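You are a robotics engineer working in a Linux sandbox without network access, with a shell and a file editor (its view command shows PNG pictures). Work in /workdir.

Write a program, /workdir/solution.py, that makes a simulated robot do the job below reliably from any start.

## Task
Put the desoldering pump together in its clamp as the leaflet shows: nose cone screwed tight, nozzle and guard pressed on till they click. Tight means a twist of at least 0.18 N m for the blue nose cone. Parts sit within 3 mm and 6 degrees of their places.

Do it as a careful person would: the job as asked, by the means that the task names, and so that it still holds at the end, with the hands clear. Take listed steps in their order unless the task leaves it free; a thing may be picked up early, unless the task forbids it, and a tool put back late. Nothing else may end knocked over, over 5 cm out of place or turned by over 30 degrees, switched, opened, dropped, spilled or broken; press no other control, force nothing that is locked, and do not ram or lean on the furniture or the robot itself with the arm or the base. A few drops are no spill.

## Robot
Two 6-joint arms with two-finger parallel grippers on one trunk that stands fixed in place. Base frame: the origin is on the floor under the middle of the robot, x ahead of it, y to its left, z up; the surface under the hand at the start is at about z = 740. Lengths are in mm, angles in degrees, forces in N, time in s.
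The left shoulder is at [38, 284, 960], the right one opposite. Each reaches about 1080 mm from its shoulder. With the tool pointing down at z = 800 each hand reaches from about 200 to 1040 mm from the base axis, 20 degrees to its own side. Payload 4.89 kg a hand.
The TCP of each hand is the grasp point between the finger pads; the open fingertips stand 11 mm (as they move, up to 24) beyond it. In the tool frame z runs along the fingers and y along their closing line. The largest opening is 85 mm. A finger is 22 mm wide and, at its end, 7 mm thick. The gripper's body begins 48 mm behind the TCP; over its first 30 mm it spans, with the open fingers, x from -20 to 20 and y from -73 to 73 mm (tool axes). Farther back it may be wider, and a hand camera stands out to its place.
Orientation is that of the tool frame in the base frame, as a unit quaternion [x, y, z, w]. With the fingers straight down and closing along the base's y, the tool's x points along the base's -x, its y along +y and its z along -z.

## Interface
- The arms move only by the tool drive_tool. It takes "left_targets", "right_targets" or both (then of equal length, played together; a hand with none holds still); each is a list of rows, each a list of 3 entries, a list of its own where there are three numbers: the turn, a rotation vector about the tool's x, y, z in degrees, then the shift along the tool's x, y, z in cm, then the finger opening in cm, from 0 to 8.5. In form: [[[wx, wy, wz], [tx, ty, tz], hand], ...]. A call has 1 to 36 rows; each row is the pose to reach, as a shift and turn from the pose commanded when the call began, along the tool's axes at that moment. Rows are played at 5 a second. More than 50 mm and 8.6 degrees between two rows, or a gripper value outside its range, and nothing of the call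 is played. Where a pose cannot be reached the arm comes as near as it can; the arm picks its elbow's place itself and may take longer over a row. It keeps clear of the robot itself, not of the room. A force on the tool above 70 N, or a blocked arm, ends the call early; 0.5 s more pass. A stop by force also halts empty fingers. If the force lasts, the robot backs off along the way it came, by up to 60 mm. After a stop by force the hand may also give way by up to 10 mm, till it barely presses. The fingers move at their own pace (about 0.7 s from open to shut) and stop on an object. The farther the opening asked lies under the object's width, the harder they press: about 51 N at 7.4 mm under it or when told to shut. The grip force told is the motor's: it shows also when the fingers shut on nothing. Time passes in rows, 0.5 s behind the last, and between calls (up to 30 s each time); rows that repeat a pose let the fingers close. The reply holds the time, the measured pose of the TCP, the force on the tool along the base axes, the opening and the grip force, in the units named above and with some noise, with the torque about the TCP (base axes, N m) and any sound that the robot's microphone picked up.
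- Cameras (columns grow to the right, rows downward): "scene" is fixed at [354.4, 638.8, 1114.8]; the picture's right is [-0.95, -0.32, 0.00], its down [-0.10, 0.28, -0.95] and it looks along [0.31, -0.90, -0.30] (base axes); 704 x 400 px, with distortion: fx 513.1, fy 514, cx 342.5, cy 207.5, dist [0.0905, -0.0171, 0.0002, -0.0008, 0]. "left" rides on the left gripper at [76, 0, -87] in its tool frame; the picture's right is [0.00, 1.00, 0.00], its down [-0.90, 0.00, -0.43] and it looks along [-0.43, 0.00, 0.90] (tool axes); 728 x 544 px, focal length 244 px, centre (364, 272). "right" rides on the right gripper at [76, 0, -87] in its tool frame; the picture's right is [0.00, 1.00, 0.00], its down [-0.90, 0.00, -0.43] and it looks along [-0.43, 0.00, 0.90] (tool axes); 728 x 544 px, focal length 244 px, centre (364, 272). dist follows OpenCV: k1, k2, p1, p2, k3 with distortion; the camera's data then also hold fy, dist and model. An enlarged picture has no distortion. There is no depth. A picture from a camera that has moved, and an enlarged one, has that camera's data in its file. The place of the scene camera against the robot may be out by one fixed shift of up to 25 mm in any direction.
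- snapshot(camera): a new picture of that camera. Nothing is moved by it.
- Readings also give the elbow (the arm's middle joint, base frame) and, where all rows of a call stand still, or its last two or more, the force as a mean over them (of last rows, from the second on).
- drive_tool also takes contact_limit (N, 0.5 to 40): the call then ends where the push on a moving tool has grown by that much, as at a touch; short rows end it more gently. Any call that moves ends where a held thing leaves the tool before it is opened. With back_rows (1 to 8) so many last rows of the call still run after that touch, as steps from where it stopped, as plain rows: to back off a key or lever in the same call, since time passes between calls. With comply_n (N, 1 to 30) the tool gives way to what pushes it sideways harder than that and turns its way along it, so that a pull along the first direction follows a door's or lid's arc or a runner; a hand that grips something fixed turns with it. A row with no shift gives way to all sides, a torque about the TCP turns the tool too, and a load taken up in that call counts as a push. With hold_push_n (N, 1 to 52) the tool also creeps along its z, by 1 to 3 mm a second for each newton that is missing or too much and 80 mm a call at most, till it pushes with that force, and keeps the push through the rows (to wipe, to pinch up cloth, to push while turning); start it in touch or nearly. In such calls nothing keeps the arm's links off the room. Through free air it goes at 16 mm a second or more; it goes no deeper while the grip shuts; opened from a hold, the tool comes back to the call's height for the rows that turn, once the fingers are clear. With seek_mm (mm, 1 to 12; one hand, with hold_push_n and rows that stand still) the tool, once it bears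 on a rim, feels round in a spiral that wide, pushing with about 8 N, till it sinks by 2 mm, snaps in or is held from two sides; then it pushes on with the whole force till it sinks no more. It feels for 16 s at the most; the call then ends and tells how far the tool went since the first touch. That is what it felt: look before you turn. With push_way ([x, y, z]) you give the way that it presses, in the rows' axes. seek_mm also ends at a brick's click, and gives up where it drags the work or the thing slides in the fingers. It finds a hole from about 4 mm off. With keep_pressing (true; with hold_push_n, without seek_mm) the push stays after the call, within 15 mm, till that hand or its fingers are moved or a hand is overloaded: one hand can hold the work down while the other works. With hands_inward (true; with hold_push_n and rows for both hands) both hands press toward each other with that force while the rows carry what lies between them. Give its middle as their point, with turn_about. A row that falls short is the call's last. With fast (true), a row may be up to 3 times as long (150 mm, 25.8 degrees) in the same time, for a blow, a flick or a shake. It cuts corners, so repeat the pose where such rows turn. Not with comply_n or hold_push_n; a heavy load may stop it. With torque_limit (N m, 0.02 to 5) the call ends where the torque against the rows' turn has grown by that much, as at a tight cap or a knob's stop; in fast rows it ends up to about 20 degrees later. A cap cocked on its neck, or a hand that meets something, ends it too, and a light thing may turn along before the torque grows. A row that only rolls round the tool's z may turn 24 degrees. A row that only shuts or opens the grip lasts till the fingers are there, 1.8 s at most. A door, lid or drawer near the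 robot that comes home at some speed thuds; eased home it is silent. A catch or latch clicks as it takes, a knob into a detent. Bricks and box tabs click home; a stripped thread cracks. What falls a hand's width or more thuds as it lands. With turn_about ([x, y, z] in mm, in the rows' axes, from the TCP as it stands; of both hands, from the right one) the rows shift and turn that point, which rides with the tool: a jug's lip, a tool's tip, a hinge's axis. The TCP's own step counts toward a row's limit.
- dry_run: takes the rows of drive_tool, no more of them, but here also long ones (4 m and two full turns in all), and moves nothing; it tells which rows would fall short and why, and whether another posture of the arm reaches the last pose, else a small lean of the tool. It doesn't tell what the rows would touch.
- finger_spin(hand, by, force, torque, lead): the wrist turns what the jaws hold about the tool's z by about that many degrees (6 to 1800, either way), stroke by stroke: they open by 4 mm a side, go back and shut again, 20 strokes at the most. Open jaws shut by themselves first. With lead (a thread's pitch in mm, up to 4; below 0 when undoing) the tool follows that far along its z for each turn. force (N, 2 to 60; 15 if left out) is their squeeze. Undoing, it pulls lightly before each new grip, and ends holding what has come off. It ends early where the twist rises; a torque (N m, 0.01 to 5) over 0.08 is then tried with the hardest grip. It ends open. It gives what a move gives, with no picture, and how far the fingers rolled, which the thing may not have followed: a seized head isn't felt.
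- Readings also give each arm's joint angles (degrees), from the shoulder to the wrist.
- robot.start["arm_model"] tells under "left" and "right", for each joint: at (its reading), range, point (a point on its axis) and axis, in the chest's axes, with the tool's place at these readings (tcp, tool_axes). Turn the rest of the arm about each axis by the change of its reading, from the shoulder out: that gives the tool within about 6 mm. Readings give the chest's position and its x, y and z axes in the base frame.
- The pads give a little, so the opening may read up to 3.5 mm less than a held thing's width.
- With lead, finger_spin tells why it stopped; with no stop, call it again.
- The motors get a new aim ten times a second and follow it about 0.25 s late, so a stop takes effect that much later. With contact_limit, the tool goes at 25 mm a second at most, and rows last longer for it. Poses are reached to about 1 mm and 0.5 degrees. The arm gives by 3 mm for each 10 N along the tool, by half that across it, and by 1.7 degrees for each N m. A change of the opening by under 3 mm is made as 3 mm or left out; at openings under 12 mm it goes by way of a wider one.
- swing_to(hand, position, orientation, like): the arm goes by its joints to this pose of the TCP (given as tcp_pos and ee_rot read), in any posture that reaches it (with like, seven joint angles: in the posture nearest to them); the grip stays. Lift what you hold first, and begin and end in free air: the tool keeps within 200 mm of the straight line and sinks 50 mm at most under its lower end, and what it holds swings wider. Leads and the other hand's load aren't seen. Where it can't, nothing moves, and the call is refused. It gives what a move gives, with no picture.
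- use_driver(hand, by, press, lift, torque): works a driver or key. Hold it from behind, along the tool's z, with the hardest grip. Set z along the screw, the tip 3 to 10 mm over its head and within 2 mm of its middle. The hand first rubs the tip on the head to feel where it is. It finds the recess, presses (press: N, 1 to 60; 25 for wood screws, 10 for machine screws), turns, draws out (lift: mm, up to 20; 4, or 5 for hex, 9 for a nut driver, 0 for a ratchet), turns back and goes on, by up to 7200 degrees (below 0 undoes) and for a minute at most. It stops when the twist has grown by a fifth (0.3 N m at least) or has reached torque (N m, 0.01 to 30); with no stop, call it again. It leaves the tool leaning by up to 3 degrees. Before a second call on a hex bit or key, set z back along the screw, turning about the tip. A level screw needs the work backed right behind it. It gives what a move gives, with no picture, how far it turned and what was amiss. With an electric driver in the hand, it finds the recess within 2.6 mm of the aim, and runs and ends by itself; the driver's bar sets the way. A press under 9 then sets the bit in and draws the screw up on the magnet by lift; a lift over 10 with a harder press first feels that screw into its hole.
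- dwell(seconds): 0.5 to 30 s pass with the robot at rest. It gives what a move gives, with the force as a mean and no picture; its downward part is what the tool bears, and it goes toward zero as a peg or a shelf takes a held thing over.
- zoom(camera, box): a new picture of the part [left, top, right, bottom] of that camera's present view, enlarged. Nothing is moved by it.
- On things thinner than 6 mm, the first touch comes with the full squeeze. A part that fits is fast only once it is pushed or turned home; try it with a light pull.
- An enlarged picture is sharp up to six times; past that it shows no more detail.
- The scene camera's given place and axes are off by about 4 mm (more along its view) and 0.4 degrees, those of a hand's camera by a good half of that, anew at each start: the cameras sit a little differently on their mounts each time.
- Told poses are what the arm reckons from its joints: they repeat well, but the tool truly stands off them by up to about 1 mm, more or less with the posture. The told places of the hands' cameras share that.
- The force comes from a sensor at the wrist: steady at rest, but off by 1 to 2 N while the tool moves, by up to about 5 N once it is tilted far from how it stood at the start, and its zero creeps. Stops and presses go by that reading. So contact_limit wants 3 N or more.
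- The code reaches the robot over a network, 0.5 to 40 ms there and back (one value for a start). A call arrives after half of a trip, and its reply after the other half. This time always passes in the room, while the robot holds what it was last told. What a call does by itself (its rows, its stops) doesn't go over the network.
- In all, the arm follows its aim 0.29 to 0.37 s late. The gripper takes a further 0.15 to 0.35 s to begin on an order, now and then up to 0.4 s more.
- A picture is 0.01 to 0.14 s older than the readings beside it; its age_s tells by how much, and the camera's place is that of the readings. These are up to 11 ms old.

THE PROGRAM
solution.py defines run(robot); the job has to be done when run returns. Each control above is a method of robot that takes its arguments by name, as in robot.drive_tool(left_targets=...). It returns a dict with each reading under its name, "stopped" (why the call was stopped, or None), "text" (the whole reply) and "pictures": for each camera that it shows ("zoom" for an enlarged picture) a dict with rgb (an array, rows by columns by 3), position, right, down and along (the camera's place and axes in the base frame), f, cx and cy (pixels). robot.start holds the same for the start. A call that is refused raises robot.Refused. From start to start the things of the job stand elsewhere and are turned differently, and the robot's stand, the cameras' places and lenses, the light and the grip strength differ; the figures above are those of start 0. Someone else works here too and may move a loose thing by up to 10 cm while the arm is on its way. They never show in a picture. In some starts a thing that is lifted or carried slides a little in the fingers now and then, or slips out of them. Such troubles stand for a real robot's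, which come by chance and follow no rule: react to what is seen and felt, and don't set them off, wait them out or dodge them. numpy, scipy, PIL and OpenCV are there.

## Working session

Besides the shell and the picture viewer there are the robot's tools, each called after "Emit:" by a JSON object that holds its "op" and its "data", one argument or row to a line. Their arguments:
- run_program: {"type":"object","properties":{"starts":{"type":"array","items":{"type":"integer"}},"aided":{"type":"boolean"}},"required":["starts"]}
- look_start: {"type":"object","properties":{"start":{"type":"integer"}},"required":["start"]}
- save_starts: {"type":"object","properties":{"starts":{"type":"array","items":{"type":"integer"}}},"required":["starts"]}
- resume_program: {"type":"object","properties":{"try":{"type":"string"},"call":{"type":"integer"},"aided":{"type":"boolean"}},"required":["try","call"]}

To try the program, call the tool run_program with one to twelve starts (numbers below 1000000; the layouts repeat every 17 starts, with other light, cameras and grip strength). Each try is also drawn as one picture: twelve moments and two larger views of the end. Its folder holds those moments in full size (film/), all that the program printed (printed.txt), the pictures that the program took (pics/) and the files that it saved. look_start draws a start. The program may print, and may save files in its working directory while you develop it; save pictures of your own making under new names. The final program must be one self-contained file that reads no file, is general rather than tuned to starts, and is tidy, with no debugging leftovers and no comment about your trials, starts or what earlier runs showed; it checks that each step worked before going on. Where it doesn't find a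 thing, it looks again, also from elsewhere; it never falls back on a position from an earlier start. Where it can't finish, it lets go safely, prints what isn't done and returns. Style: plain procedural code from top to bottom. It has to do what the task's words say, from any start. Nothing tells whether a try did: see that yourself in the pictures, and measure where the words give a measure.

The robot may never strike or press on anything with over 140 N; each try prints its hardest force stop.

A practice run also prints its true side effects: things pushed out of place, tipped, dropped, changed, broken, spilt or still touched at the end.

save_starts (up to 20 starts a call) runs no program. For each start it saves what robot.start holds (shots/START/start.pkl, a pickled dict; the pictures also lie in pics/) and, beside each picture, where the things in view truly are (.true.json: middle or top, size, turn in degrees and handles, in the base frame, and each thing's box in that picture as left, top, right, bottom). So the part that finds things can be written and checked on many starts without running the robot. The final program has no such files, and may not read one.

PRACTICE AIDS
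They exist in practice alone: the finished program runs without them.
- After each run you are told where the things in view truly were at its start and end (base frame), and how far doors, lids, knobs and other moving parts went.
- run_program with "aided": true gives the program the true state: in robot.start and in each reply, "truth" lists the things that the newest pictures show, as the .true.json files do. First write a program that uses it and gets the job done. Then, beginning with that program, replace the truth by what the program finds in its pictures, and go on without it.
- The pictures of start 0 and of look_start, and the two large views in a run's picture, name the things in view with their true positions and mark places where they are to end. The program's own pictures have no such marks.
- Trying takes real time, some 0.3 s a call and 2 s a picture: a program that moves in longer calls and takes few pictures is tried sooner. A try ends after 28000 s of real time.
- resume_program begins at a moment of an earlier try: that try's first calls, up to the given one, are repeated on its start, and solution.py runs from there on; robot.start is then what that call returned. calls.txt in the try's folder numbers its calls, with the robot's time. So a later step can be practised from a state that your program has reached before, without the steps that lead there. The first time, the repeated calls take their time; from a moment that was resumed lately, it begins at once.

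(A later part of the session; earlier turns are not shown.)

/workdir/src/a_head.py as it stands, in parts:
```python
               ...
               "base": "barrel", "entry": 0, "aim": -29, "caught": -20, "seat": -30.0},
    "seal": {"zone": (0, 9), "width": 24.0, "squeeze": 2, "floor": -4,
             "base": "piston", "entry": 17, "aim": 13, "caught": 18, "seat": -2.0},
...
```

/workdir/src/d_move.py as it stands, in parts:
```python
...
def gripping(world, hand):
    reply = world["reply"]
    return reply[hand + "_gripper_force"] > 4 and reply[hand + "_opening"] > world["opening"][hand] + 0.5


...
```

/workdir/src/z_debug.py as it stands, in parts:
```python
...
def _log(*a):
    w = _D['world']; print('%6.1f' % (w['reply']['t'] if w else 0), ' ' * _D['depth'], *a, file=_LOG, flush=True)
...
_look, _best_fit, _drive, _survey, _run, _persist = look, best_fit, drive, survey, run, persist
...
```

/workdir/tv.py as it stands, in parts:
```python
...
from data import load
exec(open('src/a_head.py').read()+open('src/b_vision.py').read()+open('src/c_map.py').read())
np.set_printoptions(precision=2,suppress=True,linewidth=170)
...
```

Emit:
{"op": "run_program", "data": {
  "starts": [72]
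}}

```text
start 72: the program ran to its end; ended at 548 s after 227 calls; force stops 0; side effects: none; picture: runs/018_start72/film.png
truly, at the start (base frame, mm): clamped pump barrel middle [633.0, -99.0, 813.0], turned -97.0 degrees; long steel spring middle [745.0, 129.0, 796.0], turned -94.0 degrees; orange piston middle [740.0, 59.0, 775.0], turned -94.0 degrees; black piston seal middle [683.0, 133.0, 762.0], turned -94.0 degrees; red fibre gasket middle [678.0, 64.0, 760.0], turned -94.0 degrees; blue nose cone middle [672.0, -312.0, 772.0], turned 81.0 degrees; white nozzle middle [638.0, -247.0, 769.0], turned -104.0 degrees; yellow nozzle guard middle [621.0, -315.0, 763.0], turned -104.0 degrees; nozzle rest middle [660.0, -288.0, 751.0], turned -104.0 degrees; piston rest middle [713.0, 96.0, 755.0], turned -94.0 degrees; blue work t-shirt middle [875.0, 288.0, 783.0], its own corners (two of the hem, then the upper outer ends) [[979.0, 201.0, 742.0], [882.0, 289.0, 741.0], [929.0, 412.0, 741.0], [864.0, 177.0, 741.0]], the middle of its top edge [766.0, 342.0, 743.0], 14% lying open
truly, at the end (base frame, mm): clamped pump barrel middle [633.0, -99.0, 813.0], turned -97.0 degrees; long steel spring middle [633.0, -99.0, 827.0], turned -108.0 degrees; orange piston middle [633.0, -99.0, 882.0], turned -117.0 degrees; black piston seal middle [683.0, 133.0, 762.0], turned -94.0 degrees; red fibre gasket middle [678.0, 64.0, 760.0], turned -94.0 degrees; blue nose cone middle [672.0, -312.0, 772.0], turned 81.0 degrees; white nozzle middle [638.0, -247.0, 769.0], turned -104.0 degrees; yellow nozzle guard middle [621.0, -315.0, 763.0], turned -104.0 degrees; nozzle rest middle [660.0, -288.0, 751.0], turned -104.0 degrees; piston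 rest middle [713.0, 96.0, 755.0], turned -94.0 degrees
seal: the fingers did not get hold of the seal
seal: the fingers did not get hold of the seal
seal: the fingers did not get hold of the seal
seal: the fingers did not get hold of the seal
seal: the fingers did not get hold of the seal
seal: the fingers did not get hold of the seal
seal: the fingers did not get hold of the seal
Not fitted: seal, gasket, nose cone, nozzle, guard
```

```bash
cd /workdir && cut -c1-230 runs/018_start72/log.txt | head -120
```

```text
   4.5  spot_barrel (0.73, [632. -96. 887.])
   8.2  spot_barrel (0.65, [632. -96. 887.])
   8.2  survey rim [ 632. -100.  887.] boards [(1, array([ 656.5, -288.5]), 256), (0, array([712.5,  94. ]), 266)] known []
   8.2  calibrate  left
  30.9   fit_camera ([ 1.   0.4  0.2 -0.2 -0.1 -0. ], [633.7 -99.1 887.1])
  30.9  calibrate  right
  54.7   fit_camera ([ 0.   3.4  1.4  0.  -0.1  0. ], [633.4 -99.1 886.8])
  60.1  spot_barrel (0.66, [ 632. -100.  887.])
  60.1  survey rim [633.4 -99.1 887. ] boards [(1, array([ 660.5, -288. ]), 256), (0, array([712.5,  94. ]), 266)] known []
  60.1  inspect  spring [1]
  73.2   fit [20, 21] <spring [745.9 128.1 750.5] tilt 0.1 hd 24> mid [746.  128.2 797. ] sup 0.79 moved [1.  1.4 0.5]
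  73.2  = True
  73.2  inspect  piston [20]
  85.4   fit [22, 23] <piston [740.2  58.8 751.8] tilt 0.4 hd 39> mid [740.3  58.9 774.8] sup 0.65 moved 
  85.4  = True
  85.4  inspect  seal [13]
  99.9   fit [24, 25] <seal [683.5 133.5 757.9] tilt 0.4 hd 2> mid [683.5 133.5 762.4] sup 0.72 moved 
  99.9  = True
  99.9  inspect  gasket [1]
 115.3   fit [26, 27] <gasket [678.6  63.7 757.6] tilt 0.3 hd -6> mid [678.6  63.7 759.6] sup 0.92 moved [-1.5  0.8  7.6]
 115.3  = True
 115.3  inspect  nose cone [20]
 128.3   fit [28, 29] <nose cone [ 672.3 -311.6  750.1] tilt 0.2 hd 131> mid [ 672.2 -311.6  772.1] sup 0.70 moved 
 128.3  = True
 128.3  inspect  nozzle [20]
 143.6   fit [30, 31] <nozzle [ 637.9 -246.3  753.9] tilt 0.5 hd -97> mid [ 637.9 -246.4  768.9] sup 0.78 moved 
 143.6  = True
 143.6  inspect  guard [20]
 156.0   fit [32, 33] <guard [ 620.8 -314.6  749.8] tilt 0.1 hd 101> mid [ 620.8 -314.5  763.3] sup 0.87 moved 
 156.0  = True
 156.0  pick_up  spring
 156.0   plan_grasp grasp(left cost 1.5 fit True at [746.  128.2 854.1] lean 0 pitch 0 hold [  0.    0.  104.1] open 36)
 168.7   fit [34] <spring [750.6 127.6 750. ] tilt 0.0 hd 125> mid [750.6 127.6 796.5] sup 0.55 moved [ 4.7 -0.5 -0. ]
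 168.7   plan_grasp grasp(left cost 0.7 fit True at [750.6 127.6 854.1] lean 0 pitch 0 hold [  0.    0.  104.1] open 36)
 176.7   drive l 13 [750.9, 127.5, 854.4] off [ 0.3 -0.1  0.3] F [1.1, 0.0, 1.5] Tz 0.02 op 35.4 0.0 {'contact_limit': 6}  
 178.6   drive l 3 [751.0, 127.5, 854.4] off [ 0.3 -0.1  0.2] F [1.2, -0.1, 1.8] Tz 0.02 op 21.1 17.6 {}  
 180.7  = grasp(left cost 0.7 fit True at [750.6 127.6 854.1] lean 0 pitch 0 hold [  0.    0.  104.1] open 36)
 180.7  set_on  left spring
 187.3   fit [35, 36] <barrel [633.6 -99.3 887. ] tilt 0.0 hd 109> mid [633.6 -99.3 887. ] sup 0.80 moved [ 0.1 -0.2 -0. ]
 187.3   fit [35, 36] <spring [628.2 -97.4 902.6] tilt 1.4 hd 45> mid [629.  -96.6 949.1] sup 0.57 moved [-5.   1.1 -2.6]
 190.0   drive l 3 [636.6, -102.7, 1003.9] off [-0.5 -0.1 -0.1] F [0.7, -0.5, 1.1] Tz 0.01 op 21.1 17.6 {}  
 190.0   fit [37, 38] <barrel [633.6 -99.1 886.8] tilt 0.0 hd 170> mid [633.6 -99.1 886.8] sup 0.69 moved [ 0.1  0.2 -0.2]
 190.0   fit [37, 38] <spring [633.  -98.2 900.4] tilt 0.6 hd -31> mid [633.4 -98.4 946.9] sup 0.68 moved [-0.5  1.3  3.6]
 196.6   drive l 12 [636.1, -102.7, 982.5] off [-0.2  0.3 -0. ] F [1.0, 0.2, 0.1] Tz 0.01 op 21.1 17.6 {'contact_limit': 4}  
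 203.1   drive l 29 [636.4, -102.8, 913.3] off [ 0.1  0.2 -0.2] F [1.1, 0.6, 1.1] Tz 0.02 op 21.1 17.5 {'contact_limit': 4}  
 204.8   drive l 3 [636.4, -102.8, 913.3] off [ 0.1  0.1 -0.2] F [0.8, 0.5, 1.2] Tz 0.02 op 35.7 0.1 {}  
 206.8  = False
 206.8  look_at_seat  left spring
 208.6   drive r 3 [595.9, -240.6, 980.9] off [ 0.1 -0.5  0.5] F [1.9, -2.6, 0.9] Tz 0.27 op 85.3 0.1 {}  
 208.6   fit [40, 41] <barrel [633.7 -98.9 886.7] tilt 0.0 hd 54> mid [633.7 -98.9 886.7] sup 0.86 moved [ 0.1  0.1 -0.3]
 208.6  = <spring [633.6 -99.1 780.5] tilt 0.0 hd 0>
 214.3  spot_barrel (0.65, [ 632. -100.  887.])
 214.3  survey rim [633.7 -98.9 887. ] boards [(0, array([712.5,  94. ]), 266), (1, array([ 660.5, -288. ]), 256)] known ['piston', 'seal', 'gasket', 'nose cone', 'nozzle', 'guard']
 214.3  pick_up  piston
 214.3   plan_grasp grasp(left cost 1.5 fit True at [740.3  58.9 808.3] lean 0 pitch 0 hold [ 0.   0.  56.3] open 24)
 224.3   fit [44] <piston [740.5  59.  752. ] tilt 0.0 hd 148> mid [740.5  59.  775. ] sup 0.86 moved [0.2 0.1 0. ]
 224.3   plan_grasp grasp(left cost 0.7 fit True at [740.5  59.  808.3] lean 0 pitch 0 hold [ 0.   0.  56.3] open 24)
 232.2   drive l 13 [740.3, 58.9, 808.6] off [-0.2 -0.1  0.3] F [1.2, 0.3, 0.7] Tz 0.01 op 24.1 0.1 {'contact_limit': 6}  
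 233.9   drive l 3 [740.3, 58.9, 808.6] off [-0.2 -0.1  0.2] F [1.2, 0.4, 0.6] Tz 0.01 op 9.9 24.6 {}  
 236.0  = grasp(left cost 0.7 fit True at [740.5  59.  808.3] lean 0 pitch 0 hold [ 0.   0.  56.3] open 24)
 236.0  set_on  left piston
 242.1   fit [45, 46] <barrel [633.7 -99.  886.8] tilt 0.0 hd 69> mid [633.7 -99.  886.8] sup 0.82 moved [-0.1 -0.1 -0.2]
 242.1   fit [45, 46] <piston [633.5 -98.4 905. ] tilt 0.8 hd 98> mid [633.4 -98.1 928. ] sup 0.58 moved [ 0.   0.6 -0. ]
 247.8   drive l 11 [633.4, -100.2, 936.0] off [0.  0.2 0.4] F [0.7, -0.8, 0.7] Tz 0.02 op 9.9 24.0 {'contact_limit': 4}  
 250.5   drive l 10 [634.0, -100.4, 915.6] off [ 0.6 -0.   1. ] F [0.4, -0.1, 3.3] Tz 0.0 op 9.9 24.7 {'contact_limit': 4}  
 252.2   drive l 3 [632.9, -100.4, 914.7] off [-0.7 -0.  -0.2] F [0.0, -0.3, 1.0] Tz 0.01 op 24.1 0.0 {}  
 254.3  = False
 254.3  look_at_seat  left piston
 254.3   fit [48, 49] <barrel [633.7 -99.2 887. ] tilt 0.0 hd -174> mid [633.7 -99.2 887. ] sup 0.75 moved [ 0.1 -0.2 -0. ]
 254.3   fit [48, 49] <piston [633.5 -98.4 858.8] tilt 0.7 hd -48> mid [633.7 -98.7 881.8] sup 0.78 moved [-0.2  0.7  1.8]
 254.3  = <piston [633.5 -98.4 858.8] tilt 0.7 hd -48>
 260.8  spot_barrel (0.53, [ 632. -100.  887.])
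 260.8  survey rim [633.7 -99.2 887. ] boards [(0, array([712.5,  94. ]), 266), (1, array([ 660.5, -288. ]), 256)] known ['seal', 'gasket', 'nose cone', 'nozzle', 'guard']
 260.8  pick_up  seal
 260.8   plan_grasp grasp(left cost 0.9 fit True at [683.5 133.5 779.2] lean 0 pitch 0 hold [ 0.   0.  21.2] open 38)
 271.1   fit [52] <seal [683.4 133.5 758. ] tilt 0.0 hd 150> mid [683.4 133.5 762.5] sup 0.86 moved [-0.1  0.1 -0. ]
 271.1   plan_grasp grasp(left cost 0.1 fit True at [683.4 133.5 779.2] lean 0 pitch 0 hold [ 0.   0.  21.2] open 38)
 280.0   drive l 13 [683.1, 133.4, 779.2] off [-0.3 -0.1 -0. ] F [0.9, -0.1, 1.6] Tz 0.01 op 38.4 0.0 {'contact_limit': 6}  
 281.6   drive l 3 [683.1, 133.4, 779.2] off [-0.2 -0.1 -0. ] F [1.0, -0.5, 1.9] Tz -0.01 op 22.8 1.1 {}  
 283.3   drive l 3 [683.1, 133.4, 779.2] off [-0.2 -0.1 -0. ] F [1.2, -0.6, 1.7] Tz 0.01 op 37.7 0.1 {}  
 285.2  PRINT seal: the fingers did not get hold of the seal
 290.3  spot_barrel (0.54, [ 632. -100.  887.])
 290.3  survey rim [633.7 -99.2 887. ] boards [(0, array([712.5,  94. ]), 266), (1, array([ 660.5, -288. ]), 256)] known ['gasket', 'nose cone', 'nozzle', 'guard']
 290.3  inspect  seal [13]
 305.0   fit [55, 56] <seal [683.8 133.2 757.6] tilt 0.3 hd 4> mid [683.9 133.2 762.1] sup 0.73 moved 
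 305.0  = True
 305.0  pick_up  seal
 305.0   plan_grasp grasp(left cost 0.9 fit True at [683.9 133.2 779.2] lean 0 pitch 0 hold [ 0.   0.  21.2] open 38)
 314.7   fit [57] <seal [683.5 133.4 758. ] tilt 0.0 hd 151> mid [683.5 133.4 762.5] sup 0.87 moved [-0.4  0.2 -0. ]
 314.7   plan_grasp grasp(left cost 0.1 fit True at [683.5 133.4 779.2] lean 0 pitch 0 hold [ 0.   0.  21.2] open 38)
 319.9   drive l 3 [683.3, 133.1, 814.4] off [-0.2 -0.3  0.2] F [1.1, -0.9, 0.6] Tz 0.01 op 38.4 0.0 {}  
 323.2   drive l 13 [683.6, 133.0, 778.9] off [ 0.1 -0.4 -0.3] F [1.2, 0.0, 1.1] Tz 0.02 op 38.4 0.1 {'contact_limit': 6}  
 324.8   drive l 3 [683.6, 133.0, 778.9] off [ 0.1 -0.3 -0.2] F [0.9, 0.2, 1.3] Tz 0.02 op 22.8 1.6 {}  
 326.5   drive l 3 [683.6, 133.0, 778.9] off [ 0.1 -0.2 -0.1] F [1.1, 0.2, 1.0] Tz 0.01 op 37.7 0.1 {}  
 328.4  PRINT seal: the fingers did not get hold of the seal
 333.5  spot_barrel (0.54, [ 632. -100.  887.])
 333.5  survey rim [633.7 -99.2 887. ] boards [(0, array([712.5,  94. ]), 266), (1, array([ 660.5, -288. ]), 256)] known ['gasket', 'nose cone', 'nozzle', 'guard']
 333.5  inspect  seal [13]
 348.1   fit [60, 61] <seal [683.5 132.9 757.7] tilt 0.3 hd -22> mid [683.5 132.9 762.2] sup 0.71 moved 
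 348.1  = True
 348.1  pick_up  seal
 348.1   plan_grasp grasp(left cost 0.9 fit True at [683.5 132.9 779.2] lean 0 pitch 0 hold [ 0.   0.  21.2] open 38)
 357.9   fit [62] <seal [683.4 133.1 758. ] tilt 0.0 hd 150> mid [683.4 133.1 762.5] sup 0.87 moved [-0.1  0.1 -0. ]
 357.9   plan_grasp grasp(left cost 0.1 fit True at [683.4 133.1 779.2] lean 0 pitch 0 hold [ 0.   0.  21.2] open 38)
 366.0   drive l 13 [683.0, 133.4, 779.4] off [-0.4  0.3  0.2] F [0.3, -0.6, 1.6] Tz 0.0 op 38.4 0.2 {'contact_limit': 6}  
 367.7   drive l 3 [684.1, 133.3, 779.5] off [0.8 0.1 0.2] F [0.7, 0.1, 1.6] Tz 0.01 op 23.1 2.6 {}  
 369.2   drive l 3 [684.1, 133.3, 779.5] off [0.6 0.1 0.2] F [0.4, 0.1, 1.7] Tz 0.02 op 38.1 0.0 {}  
 371.0  PRINT seal: the fingers did not get hold of the seal
 376.1  spot_barrel (0.54, [ 632. -100.  887.])
 376.1  survey rim [633.7 -99.2 887. ] boards [(0, array([712.5,  94. ]), 266), (1, array([ 660.5, -288. ]), 256)] known ['gasket', 'nose cone', 'nozzle', 'guard']
 376.1  inspect  seal [13]
 390.4   fit [65, 66] <seal [683.7 133.4 757.7] tilt 0.1 hd -46> mid [683.7 133.4 762.2] sup 0.73 moved 
 390.4  = True
 390.4  pick_up  seal
 390.4   plan_grasp grasp(left cost 0.9 fit True at [683.7 133.4 779.2] lean 0 pitch 0 hold [ 0.   0.  21.2] open 38)
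 400.8   fit [67] <seal [683.4 133.3 758. ] tilt 0.0 hd 147> mid [683.4 133.3 762.5] sup 0.87 moved [-0.3 -0.1 -0. ]
 400.8   plan_grasp grasp(left cost 0.1 fit True at [683.4 133.3 779.2] lean 0 pitch 0 hold [ 0.   0.  21.2] open 38)
 410.0   drive l 13 [683.9, 133.2, 778.8] off [ 0.5 -0.1 -0.4] F [0.7, -0.8, 0.7] Tz 0.0 op 38.4 0.1 {'contact_limit': 6}  
 411.6   drive l 3 [683.9, 133.2, 778.9] off [ 0.3 -0.1 -0.2] F [0.8, -0.5, 0.5] Tz 0.02 op 22.8 1.6 {}  
 413.3   drive l 3 [684.0, 133.2, 778.9] off [ 0.3 -0.  -0.1] F [0.8, -0.3, 0.7] Tz 0.01 op 37.7 0.1 {}  
```

```bash
cd /workdir && ls runs | head -30; grep -il "seal" runs/0{0,1}*/printed.txt | head; for f in runs/008*/printed.txt runs/010*/printed.txt; do echo $f; grep -n -i "seal" -A6 $f | cut -c1-200 | head -50; done; tail -3 runs/018_start72/log.txt; ls runs/018_start72
```

```text
002_start4
003_start4
004_start0
005_start4
006_start25
006_start26
006_start29
006_start4
007_start25
007_start26
007_start29
007_start4
008_start4
009_start4
010_start4
011_start4
012_start4
013_start4
014_start4
015_start34
015_start35
015_start36
015_start37
015_start38
015_start39
015_start40
015_start41
015_start42
016_start43
016_start44
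runs/003_start4/printed.txt
runs/018_start72/printed.txt
runs/008_start4/printed.txt
runs/010_start4/printed.txt
 545.5  PRINT seal: the fingers did not get hold of the seal
 548.4  PRINT Not fitted: seal, gasket, nose cone, nozzle, guard
 548.4  real 580 s, cpu 146 s, 83 pictures
calls.txt
dbg.pkl
film
film.png
log.txt
pics
printed.txt
solution.py
```

```bash
cd /workdir && for d in 008 009 010 011; do echo == $d; ls runs/${d}_start4; done; grep -n -i "seal" runs/008_start4/solution.py | head -20; cat runs/008_start4/log.txt 2>/dev/null | cut -c1-200 | head -80
```

```text
== 008
calls.txt
film
film.png
pics
pics.pkl
printed.txt
solution.py
== 009
calls.txt
film
film.png
log.txt
pics
pics.pkl
printed.txt
solution.py
== 010
calls.txt
film
film.png
log.txt
pics
pics.pkl
printed.txt
solution.py
== 011
calls.txt
film
film.png
log.txt
pics
pics.pkl
printed.txt
solution.py
```

View /workdir/runs/018_start72/film.png

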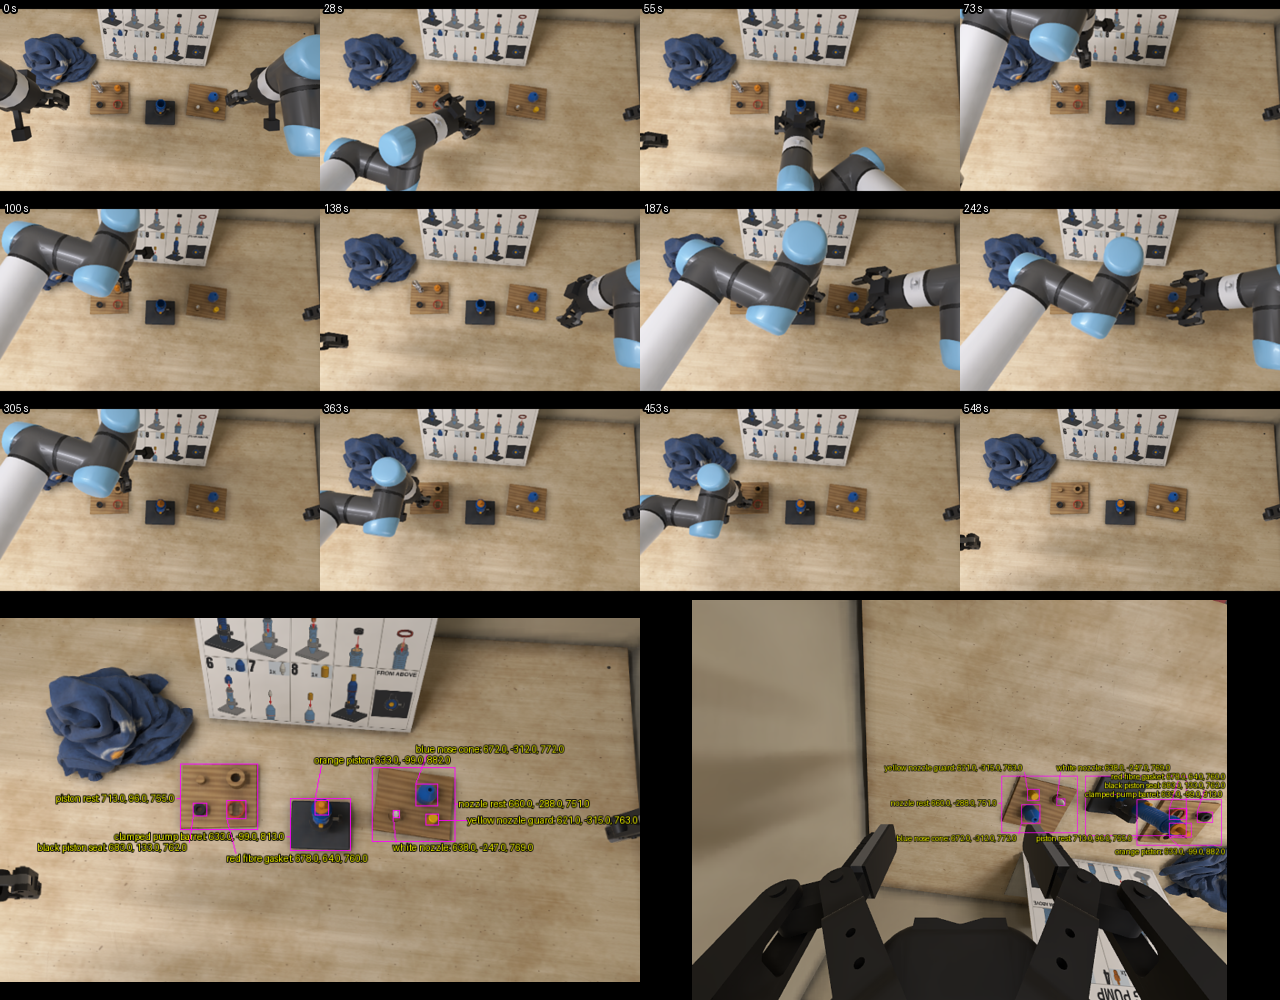

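```bash
cd /workdir && cut -c1-220 runs/008_start4/printed.txt | head -90; tail -40 runs/008_start4/solution.py
```

```text
   3.5 right [ 587.   -226.85  980.39] -> [586.6, -226.9, 979.9] F [3.9, 2.7, -0.3] T [-0.14, 0.32, 0.4] op 85.1 0.0 None {}
   8.0 left [745. 129. 854.] -> [745.1, 129.7, 853.9] F [-0.7, -0.2, 0.7] T [0.01, -0.1, 0.01] op 43.7 0.2 None {}
grip 21.8 19.3 [-0.1, 0.0, 1.2] [745.2, 129.8, 853.9]
  11.4 left [745. 129. 884.] -> [744.7, 128.4, 884.2] F [-0.1, -0.7, -0.5] T [0.09, -0.02, 0.0] op 21.8 19.5 None {}
  14.9 left [ 633.5  -99.1 1010. ] -> [632.8, -99.1, 1010.2] F [-0.2, 0.8, 0.3] T [-0.13, -0.04, -0.02] op 21.8 19.9 None {}
  15.8 left [633.5 -99.1 994. ] -> [633.9, -99.3, 993.9] F [0.0, -0.3, 0.7] T [0.04, -0.04, 0.0] op 21.8 18.8 None {}
  19.7 left [633.5 -99.1 913. ] -> [632.9, -99.3, 913.0] F [0.3, -0.1, 0.3] T [0.0, 0.04, 0.02] op 21.8 19.0 None {}
open 40.0 {}
  26.8 left [740.1  59.3 809. ] -> [740.4, 59.1, 808.6] F [-0.1, -0.5, 0.1] T [0.05, -0.04, -0.01] op 31.8 0.1 None {}
grip 10.0 26.1 [0.1, -0.9, 0.2] [740.4, 59.1, 808.7]
  30.1 left [740.1  59.3 839. ] -> [740.1, 58.9, 838.9] F [-0.1, -0.8, -0.8] T [0.1, -0.04, 0.0] op 10.0 26.2 None {}
  33.2 left [633.5 -99.1 980. ] -> [633.3, -99.7, 979.3] F [0.3, 0.3, -0.2] T [-0.05, 0.03, -0.01] op 10.0 26.1 None {}
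  34.0 left [633.5 -99.1 947. ] -> [634.0, -98.2, 947.6] F [0.4, -0.1, 0.1] T [0.0, 0.04, 0.01] op 10.0 26.0 None {}
  36.7 left [633.5 -99.1 912. ] -> [633.9, -99.3, 916.2] F [0.0, -0.2, -0.1] T [0.02, -0.02, 0.01] op 10.0 26.5 stopped in row 9 (left hand): the force on the tool changed by as much as was asked; the commanded pose now 
open 29.6 {}
  44.6 left [683.1 133.3 783.5] -> [683.2, 133.7, 783.8] F [-0.1, -0.4, 0.3] T [0.05, -0.02, 0.0] op 45.5 0.0 None {}
grip 22.6 6.5 [-0.3, -0.4, 0.2] [683.2, 133.7, 783.8]
  47.5 left [683.1 133.3 813.5] -> [682.5, 132.8, 813.1] F [-0.2, -0.3, -0.4] T [0.04, -0.03, -0.01] op 22.6 6.5 None {}
  51.1 left [633.5 -99.1 980. ] -> [633.9, -99.9, 979.2] F [-0.2, -0.1, -0.4] T [0.02, -0.05, 0.0] op 22.6 5.8 None {}
  52.1 left [633.5 -99.1 936. ] -> [633.3, -98.4, 936.3] F [0.0, 0.0, 0.5] T [0.0, 0.0, 0.0] op 22.6 6.9 None {}
  54.2 left [633.5 -99.1 913. ] -> [634.5, -98.7, 922.1] F [-0.1, -0.3, -0.6] T [0.04, -0.03, -0.01] op 23.3 8.3 stopped in row 8 (left hand): the force on the tool changed by as much as was asked; the commanded pose now
open 44.8 {}
  61.5 left [678.   63.9 779. ] -> [678.7, 63.9, 779.3] F [-0.1, -0.7, 0.6] T [0.09, -0.05, 0.0] op 58.8 0.1 None {}
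grip 36.6 18.8 [-0.5, -0.4, 0.4] [678.7, 64.0, 779.3]
  64.5 left [678.   63.9 809. ] -> [678.2, 63.3, 809.1] F [0.1, -0.3, -0.3] T [0.04, 0.0, -0.02] op 36.6 19.2 None {}
  67.8 left [633.5 -99.1 980. ] -> [632.3, -98.7, 980.2] F [-0.2, -0.2, -0.2] T [0.02, -0.02, 0.0] op 36.6 18.3 None {}
  68.8 left [633.5 -99.1 935. ] -> [633.7, -98.9, 934.8] F [-0.5, -0.2, 0.1] T [0.01, -0.09, -0.01] op 36.6 19.0 None {}
  72.3 left [633.5 -99.1 895. ] -> [633.7, -98.9, 896.2] F [-0.6, -0.3, 2.7] T [0.03, -0.05, 0.0] op 36.6 18.6 None {}
open 54.8 {}
  76.9 left [ 600.  150. 1000.] -> [600.5, 150.1, 1000.6] F [-0.5, -0.6, 0.0] T [0.09, -0.1, -0.01] op 54.8 0.0 None {}
  80.3 right [ 600. -300. 1000.] -> [600.4, -300.2, 1000.4] F [-0.4, 0.4, 0.1] T [-0.05, -0.08, -0.02] op 85.1 0.0 None {}
  83.8 left [587.    28.65 980.39] -> [586.6, 28.8, 981.4] F [0.8, 0.0, -0.3] T [-0.1, -0.02, -0.16] op 54.8 0.0 None {}
  87.8 right [ 672.  -311.9  781. ] -> [672.0, -311.8, 781.5] F [-0.6, 0.1, 1.0] T [-0.02, -0.09, 0.02] op 59.2 0.0 None {}
grip 36.3 19.8 [-0.4, 0.2, 0.8] [672.1, -311.8, 781.5]
  91.3 right [ 672.  -311.9  811. ] -> [672.7, -312.2, 810.7] F [0.0, 0.3, -0.4] T [-0.05, -0.03, -0.02] op 36.3 19.5 None {}
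  94.8 right [633.5 -99.1 980. ] -> [633.1, -98.9, 980.4] F [-0.2, -0.3, 0.0] T [0.04, -0.06, 0.01] op 36.3 19.4 None {}
  95.8 right [633.5 -99.1 937. ] -> [633.5, -98.9, 936.5] F [-0.3, 0.0, 0.0] T [0.01, -0.04, 0.0] op 36.3 18.9 None {}
  99.5 right [633.5 -99.1 909. ] -> [633.5, -99.0, 916.7] F [-0.5, 0.2, 1.7] T [-0.08, -0.03, 0.01] op 36.3 19.5 stopped in row 14 (right hand): the force on the tool changed by as much as was asked; the commanded pose n
    B=np.array([633.5,-99.1,887.])
    def watch(w,z=10):
        c=zoomat(robot,w,B+[0,0,z],70,'watch')
    def park(w):
        R=down(-70*SIDE[w],65); travel(robot,w,B+[0,0,30]-150*R[:,2],R,hold=1)
    def fetch(h,xy,tipz,width,under,R,up=1000):
        travel(robot,h,[*xy,up],R,op=width+22,verbose=False)
        move(robot,h,[*xy,tipz+24+20],R,verbose=False); move(robot,h,[*xy,tipz+24],R,step=10,contact_limit=8)
        p=pose(h)[0]
        robot_r=note(robot.drive_tool(**{h+'_targets':[[[0,0,0],[0,0,0],(width-under)/10]]*3})); S['grip'][h]=width-under
        print('grip',robot_r[h+'_opening'],robot_r[h+'_gripper_force'],robot_r[h+'_ft_force'],robot_r[h+'_tcp_pos'])
        move(robot,h,[*xy,tipz+24+30],R,step=10); move(robot,h,[*xy,up],R,verbose=False)
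        travel(robot,h,[*B[:2],up],R)
    def release(h,op):
        r=note(robot.drive_tool(**{h+'_targets':[[[0,0,0],[0,0,0],op/10]]*3})); S['grip'][h]=op; print('open',r[h+'_opening'],extra(r))
        move(robot,h,pose(h)[0]+[0,0,40],verbose=False)
    park('right'); h='left'; R=down(0)
    fetch(h,(745.0,129.0),830,21.5,3,R,up=1010)
    zoomat(robot,h,pose(h)[0]-[0,0,60],100,'hand')
    move(robot,h,[*B[:2],887+24+80+3],R); watch('right')
    move(robot,h,[*B[:2],887+24+2],R,step=10,contact_limit=5); watch('right')
    release(h,40); watch('right'); zoomat(robot,h,B,50,'hand')
    fetch(h,(740.1,59.3),785,10,4,R,up=980)
    move(robot,h,[*B[:2],887+24+33+3],R); watch('right'); zoomat(robot,h,B+[0,0,15],60,'hand')
    move(robot,h,[*B[:2],887+24+1],R,step=4,contact_limit=5); watch('right')
    release(h,30); watch('right'); zoomat(robot,h,B,50,'hand')
    fetch(h,(683.1,133.3),759.5,24,3,R,up=980)
    move(robot,h,[*B[:2],887+24+25],R); watch('right'); zoomat(robot,h,B+[0,0,15],60,'hand')
    move(robot,h,[*B[:2],887+24+2],R,step=3,contact_limit=5); watch('right')
    release(h,45); watch('right'); zoomat(robot,h,B,50,'hand')
    fetch(h,(678.0,63.9),755,37,3,R,up=980)
    move(robot,h,[*B[:2],887+23+25],R); watch('right'); zoomat(robot,h,B+[0,0,15],60,'hand')
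    move(robot,h,[*B[:2],875+23-3],R,step=3,contact_limit=5); watch('right')
    release(h,55); watch('right'); zoomat(robot,h,B,50,'hand')
    travel(robot,h,[600,150,1000],R); travel(robot,'right',[600,-300,1000],R)
    park('left'); h='right'
    fetch(h,(672.0,-311.9),757,37,5,R,up=980)
    move(robot,h,[*B[:2],887+23+7+20],R); watch('left'); zoomat(robot,h,B+[0,0,15],60,'hand')
    move(robot,h,[*B[:2],879+23+7],R,step=2,contact_limit=15); watch('left')
    dump()
```

```bash
cd /workdir && cut -c1-200 runs/009_start4/log.txt | head -50; tail -30 runs/009_start4/solution.py; tail -5 runs/018_start72/calls.txt; grep -n "" runs/018_start72/calls.txt | sed -n 100,125p
```

```text
  53.0 930.0 [634.1, -99.6, 930.0] F [-0.5, -0.2, 0.0] Tz 0.0 op 22.6 6.3  
  54.2  [634.2, -99.8, 927.9] F [-0.3, -0.1, 0.7] Tz 0.0 op 22.6 6.1  
  55.5  [634.1, -99.8, 927.8] F [-0.8, -0.9, 2.9] Tz 0.0 op 22.9 6.9  
  56.7  [634.1, -99.3, 927.0] F [-0.1, -0.5, 3.7] Tz 0.02 op 22.9 6.5  
  58.0  [634.2, -99.5, 925.3] F [-0.1, -0.4, 3.8] Tz 0.01 op 22.6 6.0  
  59.2  [634.2, -99.4, 924.0] F [-0.1, 0.1, 4.4] Tz 0.02 op 22.6 6.3  
  60.4  [634.0, -99.3, 922.7] F [0.2, 0.0, 4.2] Tz 0.0 op 23.7 9.9  
  61.7  [633.8, -99.1, 921.8] F [0.3, 0.0, 5.8] Tz 0.01 op 23.7 10.4  
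  63.0  [633.8, -99.1, 920.3] F [0.4, 0.1, 6.3] Tz 0.02 op 23.7 10.1  
  64.2  [633.7, -99.0, 918.2] F [0.2, -0.3, 5.3] Tz 0.02 op 23.3 8.6  
  65.5  [633.7, -99.0, 918.1] F [0.0, -0.5, 6.6] Tz 0.01 op 23.3 8.7  
  66.7  [633.4, -99.0, 915.3] F [-0.2, -0.2, 6.0] Tz 0.02 op 23.3 7.7  
  68.0  [633.5, -99.0, 915.3] F [-0.2, -0.5, 6.9] Tz 0.02 op 23.3 7.5  
  69.2  [633.8, -99.1, 912.4] F [0.0, -0.3, 5.4] Tz -0.01 op 22.9 7.8  
  70.5  [634.0, -99.1, 911.9] F [-0.2, -0.2, 7.2] Tz -0.01 op 22.9 8.0  
  72.5 grip 40.0 [633.9, -99.0, 911.9] F [0.0, -0.3, 0.3] Tz 0.0 op 40.3 0.0  
  73.5 960.0 [633.3, -99.8, 956.8] F [-0.2, 0.0, -0.4] Tz 0.0 op 40.3 0.0  
CAM_AT=np.array([76.,0,-87.]); a_=np.radians(25.5)
CAM_AXES=np.array([[0,1,0],[-np.cos(a_),0,-np.sin(a_)],[-np.sin(a_),0,np.cos(a_)]])
def zoomat(robot,h,P,size,tag=None):
    p,R=pose(h); d=CAM_AXES@(R.T@(np.array(P,float)-p)-CAM_AT)
    u,v=364+244.1*d[0]/d[2],272+244.1*d[1]/d[2]
    half=min(272,max(45.5,244.1*size/2/d[2])); u=np.clip(u,half*4/3,728-half*4/3); v=np.clip(v,half,544-half)
    r=robot.zoom(camera=h,box=[int(u-half*4/3),int(v-half),int(u+half*4/3),int(v+half)])
    c=dict(r['pictures']['zoom']); c['tcp']=p; c['R']=R; c['hand']=h; c['opening']=S['r'][h+'_opening']; c['tag']=tag; c['P']=np.array(P,float)
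    S.setdefault('pics',[]).append(c)
    return c
def dump(): pickle.dump(S.get('pics',[]),open('pics.pkl','wb'))
def truth(robot,name):
    for t in robot.start['truth']:
        if name in t['name']: return t

def show(h,what=''):
    r=S['r']; print('%6.1f'%r['t'],what,r[h+'_tcp_pos'],'F',r[h+'_ft_force'],'Tz',r[h+'_torque'][2],'op',r[h+'_opening'],r[h+'_gripper_force'],(r['stopped'] or '')[:70],extra(r) or '',file=LOG,flush=True)
def grip(robot,h,op):
    note(robot.drive_tool(**{h+'_targets':[[[0,0,0],[0,0,0],op/10]]*3})); S['grip'][h]=op; show(h,'grip %.1f'%op)
LOG=open('log.txt','w')
def run(robot):
    note(robot.start); h='left'; S['grip']['left']=21; R=down(0)
    B=np.array([633.2,-99.4,887.])
    zoomat(robot,'right',B+[0,0,10],70)
    move(robot,h,[*B[:2],930],R)
    for i in range(14):
        note(robot.drive_tool(left_targets=[[[0,0,0],[0,0,0.15],2.1]]*3)); show(h)
        if i%3==2: zoomat(robot,'right',B+[0,0,10],70); zoomat(robot,'left',B+[0,0,10],70)
    grip(robot,h,40); move(robot,h,[*B[:2],960],R); zoomat(robot,'right',B+[0,0,10],70); zoomat(robot,'left',B+[0,0,10],70)
    dump()
223 540.3 s drive_tool
224 542.0 s drive_tool
225 543.6 s drive_tool
226 545.5 s drive_tool
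227 548.4 s drive_tool
100:100 221.9 s drive_tool
101:101 224.3 s drive_tool
102:102 224.3 s zoom
103:103 229.0 s drive_tool
104:104 232.2 s drive_tool
105:105 233.9 s drive_tool
106:106 236.0 s drive_tool
107:107 238.4 s drive_tool
108:108 242.1 s drive_tool
109:109 242.1 s zoom
110:110 242.1 s zoom
111:111 244.9 s drive_tool
112:112 247.8 s drive_tool
113:113 250.5 s drive_tool
114:114 250.5 s zoom
115:115 252.2 s drive_tool
116:116 254.3 s drive_tool
117:117 254.6 s zoom
118:118 254.7 s zoom
119:119 257.4 s drive_tool
120:120 260.8 s drive_tool
121:121 260.8 s zoom
122:122 260.8 s zoom
123:123 268.6 s drive_tool
124:124 271.1 s drive_tool
125:125 271.2 s zoom
```

```bash
cd /workdir && python3 - <<'E'
import re
def sub(path, a, b, n=1):
    s=open(path).read(); assert s.count(a)>=1, (path,a); open(path,'w').write(s.replace(a,b) if n==0 else s.replace(a,b,n))
sub('src/a_head.py','"width": 24.0, "squeeze": 2,','"width": 24.0, "squeeze": 4,')
sub('src/d_move.py','reply[hand + "_gripper_force"] > 4','reply[hand + "_gripper_force"] > 3')
sub('src/z_debug.py','''def run(robot):
    t = _time.time()
    try: _run(robot)''','''class _Counter:
    def __init__(self, robot): self.robot, self.start, self.Refused = robot, robot.start, robot.Refused
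    def __getattr__(self, name):
        f = getattr(self.robot, name)
        def g(*a, **k): _D['calls'] = _D.get('calls', 0) + 1; return f(*a, **k)
        return g
def persist(world, step, subject):
    import zlib, base64
    _D['world'] = world
    if _RESUME:
        if (step.__name__, subject) != _RESUME[0][0]: return True
        world.update(_RESUME.pop()[1]); _log('resumed')
    _log('STEP', step.__name__, subject, 'after call', _D.get('calls', 0))
    open('ck_%s_%s.txt' % (step.__name__, subject.replace(' ', '')), 'w').write(base64.b64encode(zlib.compress(_pickle.dumps(((step.__name__, subject), {k: v for k, v in world.items() if k not in ('robot', 'reply', 'views')})))).decode())
    return _persist(world, step, subject)
_RESUME = []
def run(robot):
    t = _time.time()
    try: _run(_Counter(robot))''')
E
cat > build.sh <<'E'
#!/bin/bash
# ./build.sh [final | checkpoint-file]
cd /workdir; cat src/a_head.py src/b_vision.py src/c_map.py src/d_move.py src/e_grasp.py src/f_steps.py > solution.py
[ "$1" = final ] || cat src/z_debug.py >> solution.py
[ -f "$1" ] && echo "import zlib, base64; _RESUME.append(_pickle.loads(zlib.decompress(base64.b64decode('$(cat $1)'))))" >> solution.py
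python3 -m py_compile solution.py
E
cat > sub.py <<'E'
def sub(path, a, b):
    path='/workdir/src/'+path
    s=open(path).read(); assert s.count(a)==1, (path,s.count(a),a); open(path,'w').write(s.replace(a,b))
E
./build.sh
```

```text
(no output)
```

Emit:
{"op": "run_program", "data": {
  "starts": [72,68,70]
}}

```text
start 72: the program ran to its end; ended at 687 s after 346 calls; force stops 0; side effects: none; picture: runs/019_start72/film.png
truly, at the start (base frame, mm): clamped pump barrel middle [633.0, -99.0, 813.0], turned -97.0 degrees; long steel spring middle [745.0, 129.0, 796.0], turned -94.0 degrees; orange piston middle [740.0, 59.0, 775.0], turned -94.0 degrees; black piston seal middle [683.0, 133.0, 762.0], turned -94.0 degrees; red fibre gasket middle [678.0, 64.0, 760.0], turned -94.0 degrees; blue nose cone middle [672.0, -312.0, 772.0], turned 81.0 degrees; white nozzle middle [638.0, -247.0, 769.0], turned -104.0 degrees; yellow nozzle guard middle [621.0, -315.0, 763.0], turned -104.0 degrees; nozzle rest middle [660.0, -288.0, 751.0], turned -104.0 degrees; piston rest middle [713.0, 96.0, 755.0], turned -94.0 degrees; blue work t-shirt middle [875.0, 288.0, 783.0], its own corners (two of the hem, then the upper outer ends) [[979.0, 201.0, 742.0], [882.0, 289.0, 741.0], [929.0, 412.0, 741.0], [864.0, 177.0, 741.0]], the middle of its top edge [766.0, 342.0, 743.0], 14% lying open
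truly, at the end (base frame, mm): clamped pump barrel middle [633.0, -99.0, 813.0], turned -97.0 degrees; long steel spring middle [634.0, -99.0, 827.0], turned -107.0 degrees; orange piston middle [633.0, -99.0, 883.0], turned -118.0 degrees; black piston seal middle [683.0, 133.0, 762.0], turned -94.0 degrees; red fibre gasket middle [678.0, 64.0, 760.0], turned -94.0 degrees; blue nose cone middle [672.0, -312.0, 772.0], turned 81.0 degrees; white nozzle middle [638.0, -247.0, 769.0], turned -104.0 degrees; yellow nozzle guard middle [621.0, -315.0, 763.0], turned -104.0 degrees; nozzle rest middle [660.0, -288.0, 751.0], turned -104.0 degrees; piston rest middle [713.0, 96.0, 755.0], turned -94.0 degrees
piston: the piston does not go home
piston: the piston is not to be found
piston: the piston is not to be found
piston: the piston is not to be found
piston: the piston is not to be found
piston: the piston is not to be found
piston: the piston is not to be found
Not fitted: piston, seal, gasket, nose cone, nozzle, guard

start 68: the program ran to its end; ended at 862 s after 401 calls; force stops 0; side effects: none; picture: runs/019_start68/film.png
truly, at the start (base frame, mm): clamped pump barrel middle [634.0, -42.0, 813.0], turned 70.0 degrees; long steel spring middle [664.0, 172.0, 796.0], turned -101.0 degrees; orange piston middle [651.0, 103.0, 775.0], turned -101.0 degrees; black piston seal middle [603.0, 184.0, 762.0], turned -101.0 degrees; red fibre gasket middle [590.0, 115.0, 760.0], turned -101.0 degrees; blue nose cone middle [664.0, -181.0, 772.0], turned -33.0 degrees; white nozzle middle [644.0, -279.0, 756.0], turned -169.0 degrees; yellow nozzle guard middle [615.0, -232.0, 759.0], turned 86.0 degrees; blue work t-shirt middle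 [752.0, 356.0, 783.0], its own corners (two of the hem, then the upper outer ends) [[870.0, 288.0, 742.0], [759.0, 358.0, 741.0], [783.0, 487.0, 741.0], [761.0, 244.0, 741.0]], the middle of its top edge [635.0, 389.0, 743.0], 14% lying open; piston rest middle [628.0, 143.0, 755.0], turned -101.0 degrees; nozzle rest middle [624.0, -233.0, 751.0], turned -80.0 degrees
truly, at the end (base frame, mm): clamped pump barrel middle [634.0, -42.0, 813.0], turned 70.0 degrees; long steel spring middle [633.0, -42.0, 827.0], turned -138.0 degrees; orange piston middle [634.0, -42.0, 887.0], turned -118.0 degrees; black piston seal middle [603.0, 184.0, 762.0], turned -101.0 degrees; red fibre gasket middle [590.0, 115.0, 760.0], turned -101.0 degrees; blue nose cone middle [664.0, -181.0, 772.0], turned -33.0 degrees; white nozzle middle [644.0, -279.0, 756.0], turned -169.0 degrees; yellow nozzle guard middle [615.0, -232.0, 759.0], turned 86.0 degrees; blue work t-shirt middle [752.0, 356.0, 783.0], its own corners (two of the hem, then the upper outer ends) [[870.0, 288.0, 742.0], [759.0, 358.0, 741.0], [783.0, 487.0, 741.0], [761.0, 244.0, 741.0]], the middle of its top edge [635.0, 389.0, 743.0], 14% lying open; nozzle rest middle [624.0, -233.0, 751.0], turned -80.0 degrees; piston rest middle [628.0, 143.0, 755.0], turned -101.0 degrees
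piston: the piston does not go home
piston: the piston is not to be found
piston: the piston is not to be found
piston: the piston is not to be found
piston: the piston is not to be found
piston: the piston is not to be found
piston: the piston is not to be found
Not fitted: piston, seal, gasket, nose cone, nozzle, guard

start 70: the program ran to its end; ended at 732 s after 348 calls; force stops 3, the hardest at 118 N; side effects: none; picture: runs/019_start70/film.png
truly, at the start (base frame, mm): clamped pump barrel middle [712.0, 88.0, 813.0], turned -72.0 degrees; long steel spring middle [716.0, 288.0, 796.0], turned -82.0 degrees; orange piston middle [727.0, 219.0, 775.0], turned -82.0 degrees; black piston seal middle [655.0, 279.0, 762.0], turned -82.0 degrees; red fibre gasket middle [665.0, 209.0, 760.0], turned -82.0 degrees; blue nose cone middle [743.0, -136.0, 772.0], turned 141.0 degrees; white nozzle middle [761.0, -68.0, 756.0], turned -123.0 degrees; yellow nozzle guard middle [795.0, -58.0, 759.0], turned -150.0 degrees; piston rest middle [692.0, 249.0, 755.0], turned -82.0 degrees; nozzle rest middle [757.0, -112.0, 751.0], turned -83.0 degrees; blue work t-shirt middle [755.0, 493.0, 783.0], its own corners (two of the hem, then the upper outer ends) [[885.0, 453.0, 742.0], [761.0, 497.0, 741.0], [757.0, 628.0, 741.0], [789.0, 386.0, 741.0]], the middle of its top edge [634.0, 500.0, 743.0], 14% lying open
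truly, at the end (base frame, mm): clamped pump barrel middle [712.0, 88.0, 813.0], turned -72.0 degrees; long steel spring middle [711.0, 87.0, 826.0], turned -101.0 degrees; orange piston middle [712.0, 87.0, 888.0], turned -108.0 degrees; black piston seal middle [653.0, 278.0, 762.0], turned -84.0 degrees; red fibre gasket middle [663.0, 209.0, 760.0], turned -83.0 degrees; blue nose cone middle [743.0, -136.0, 772.0], turned 141.0 degrees; white nozzle middle [761.0, -68.0, 756.0], turned -123.0 degrees; yellow nozzle guard middle [797.0, -57.0, 759.0], turned -150.0 degrees; blue work t-shirt middle [755.0, 493.0, 783.0], its own corners (two of the hem, then the upper outer ends) [[885.0, 453.0, 742.0], [761.0, 497.0, 741.0], [757.0, 628.0, 741.0], [789.0, 386.0, 741.0]], the middle of its top edge [634.0, 500.0, 743.0], 14% lying open; piston rest middle [689.0, 247.0, 755.0], turned -84.0 degrees
piston: the piston does not go home
piston: the left hand was stopped on its way: stopped in row 16 (left hand): the force on the tool passed its limit at 118 N (the readings are from after the stop); the commanded pose is now the measured one
piston: the left hand was stopped on its way: stopped in row 16 (left hand): the force on the tool passed its limit at 86 N (the readings are from after the stop); the commanded pose is now the measured one
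piston: the left hand was stopped on its way: stopped in row 16 (left hand): the force on the tool passed its limit at 82 N (the readings are from after the stop); the commanded pose is now the measured one
piston: the piston is not to be found
piston: the piston is not to be found
piston: the piston is not to be found
Not fitted: piston, seal, gasket, nose cone, nozzle, guard
```

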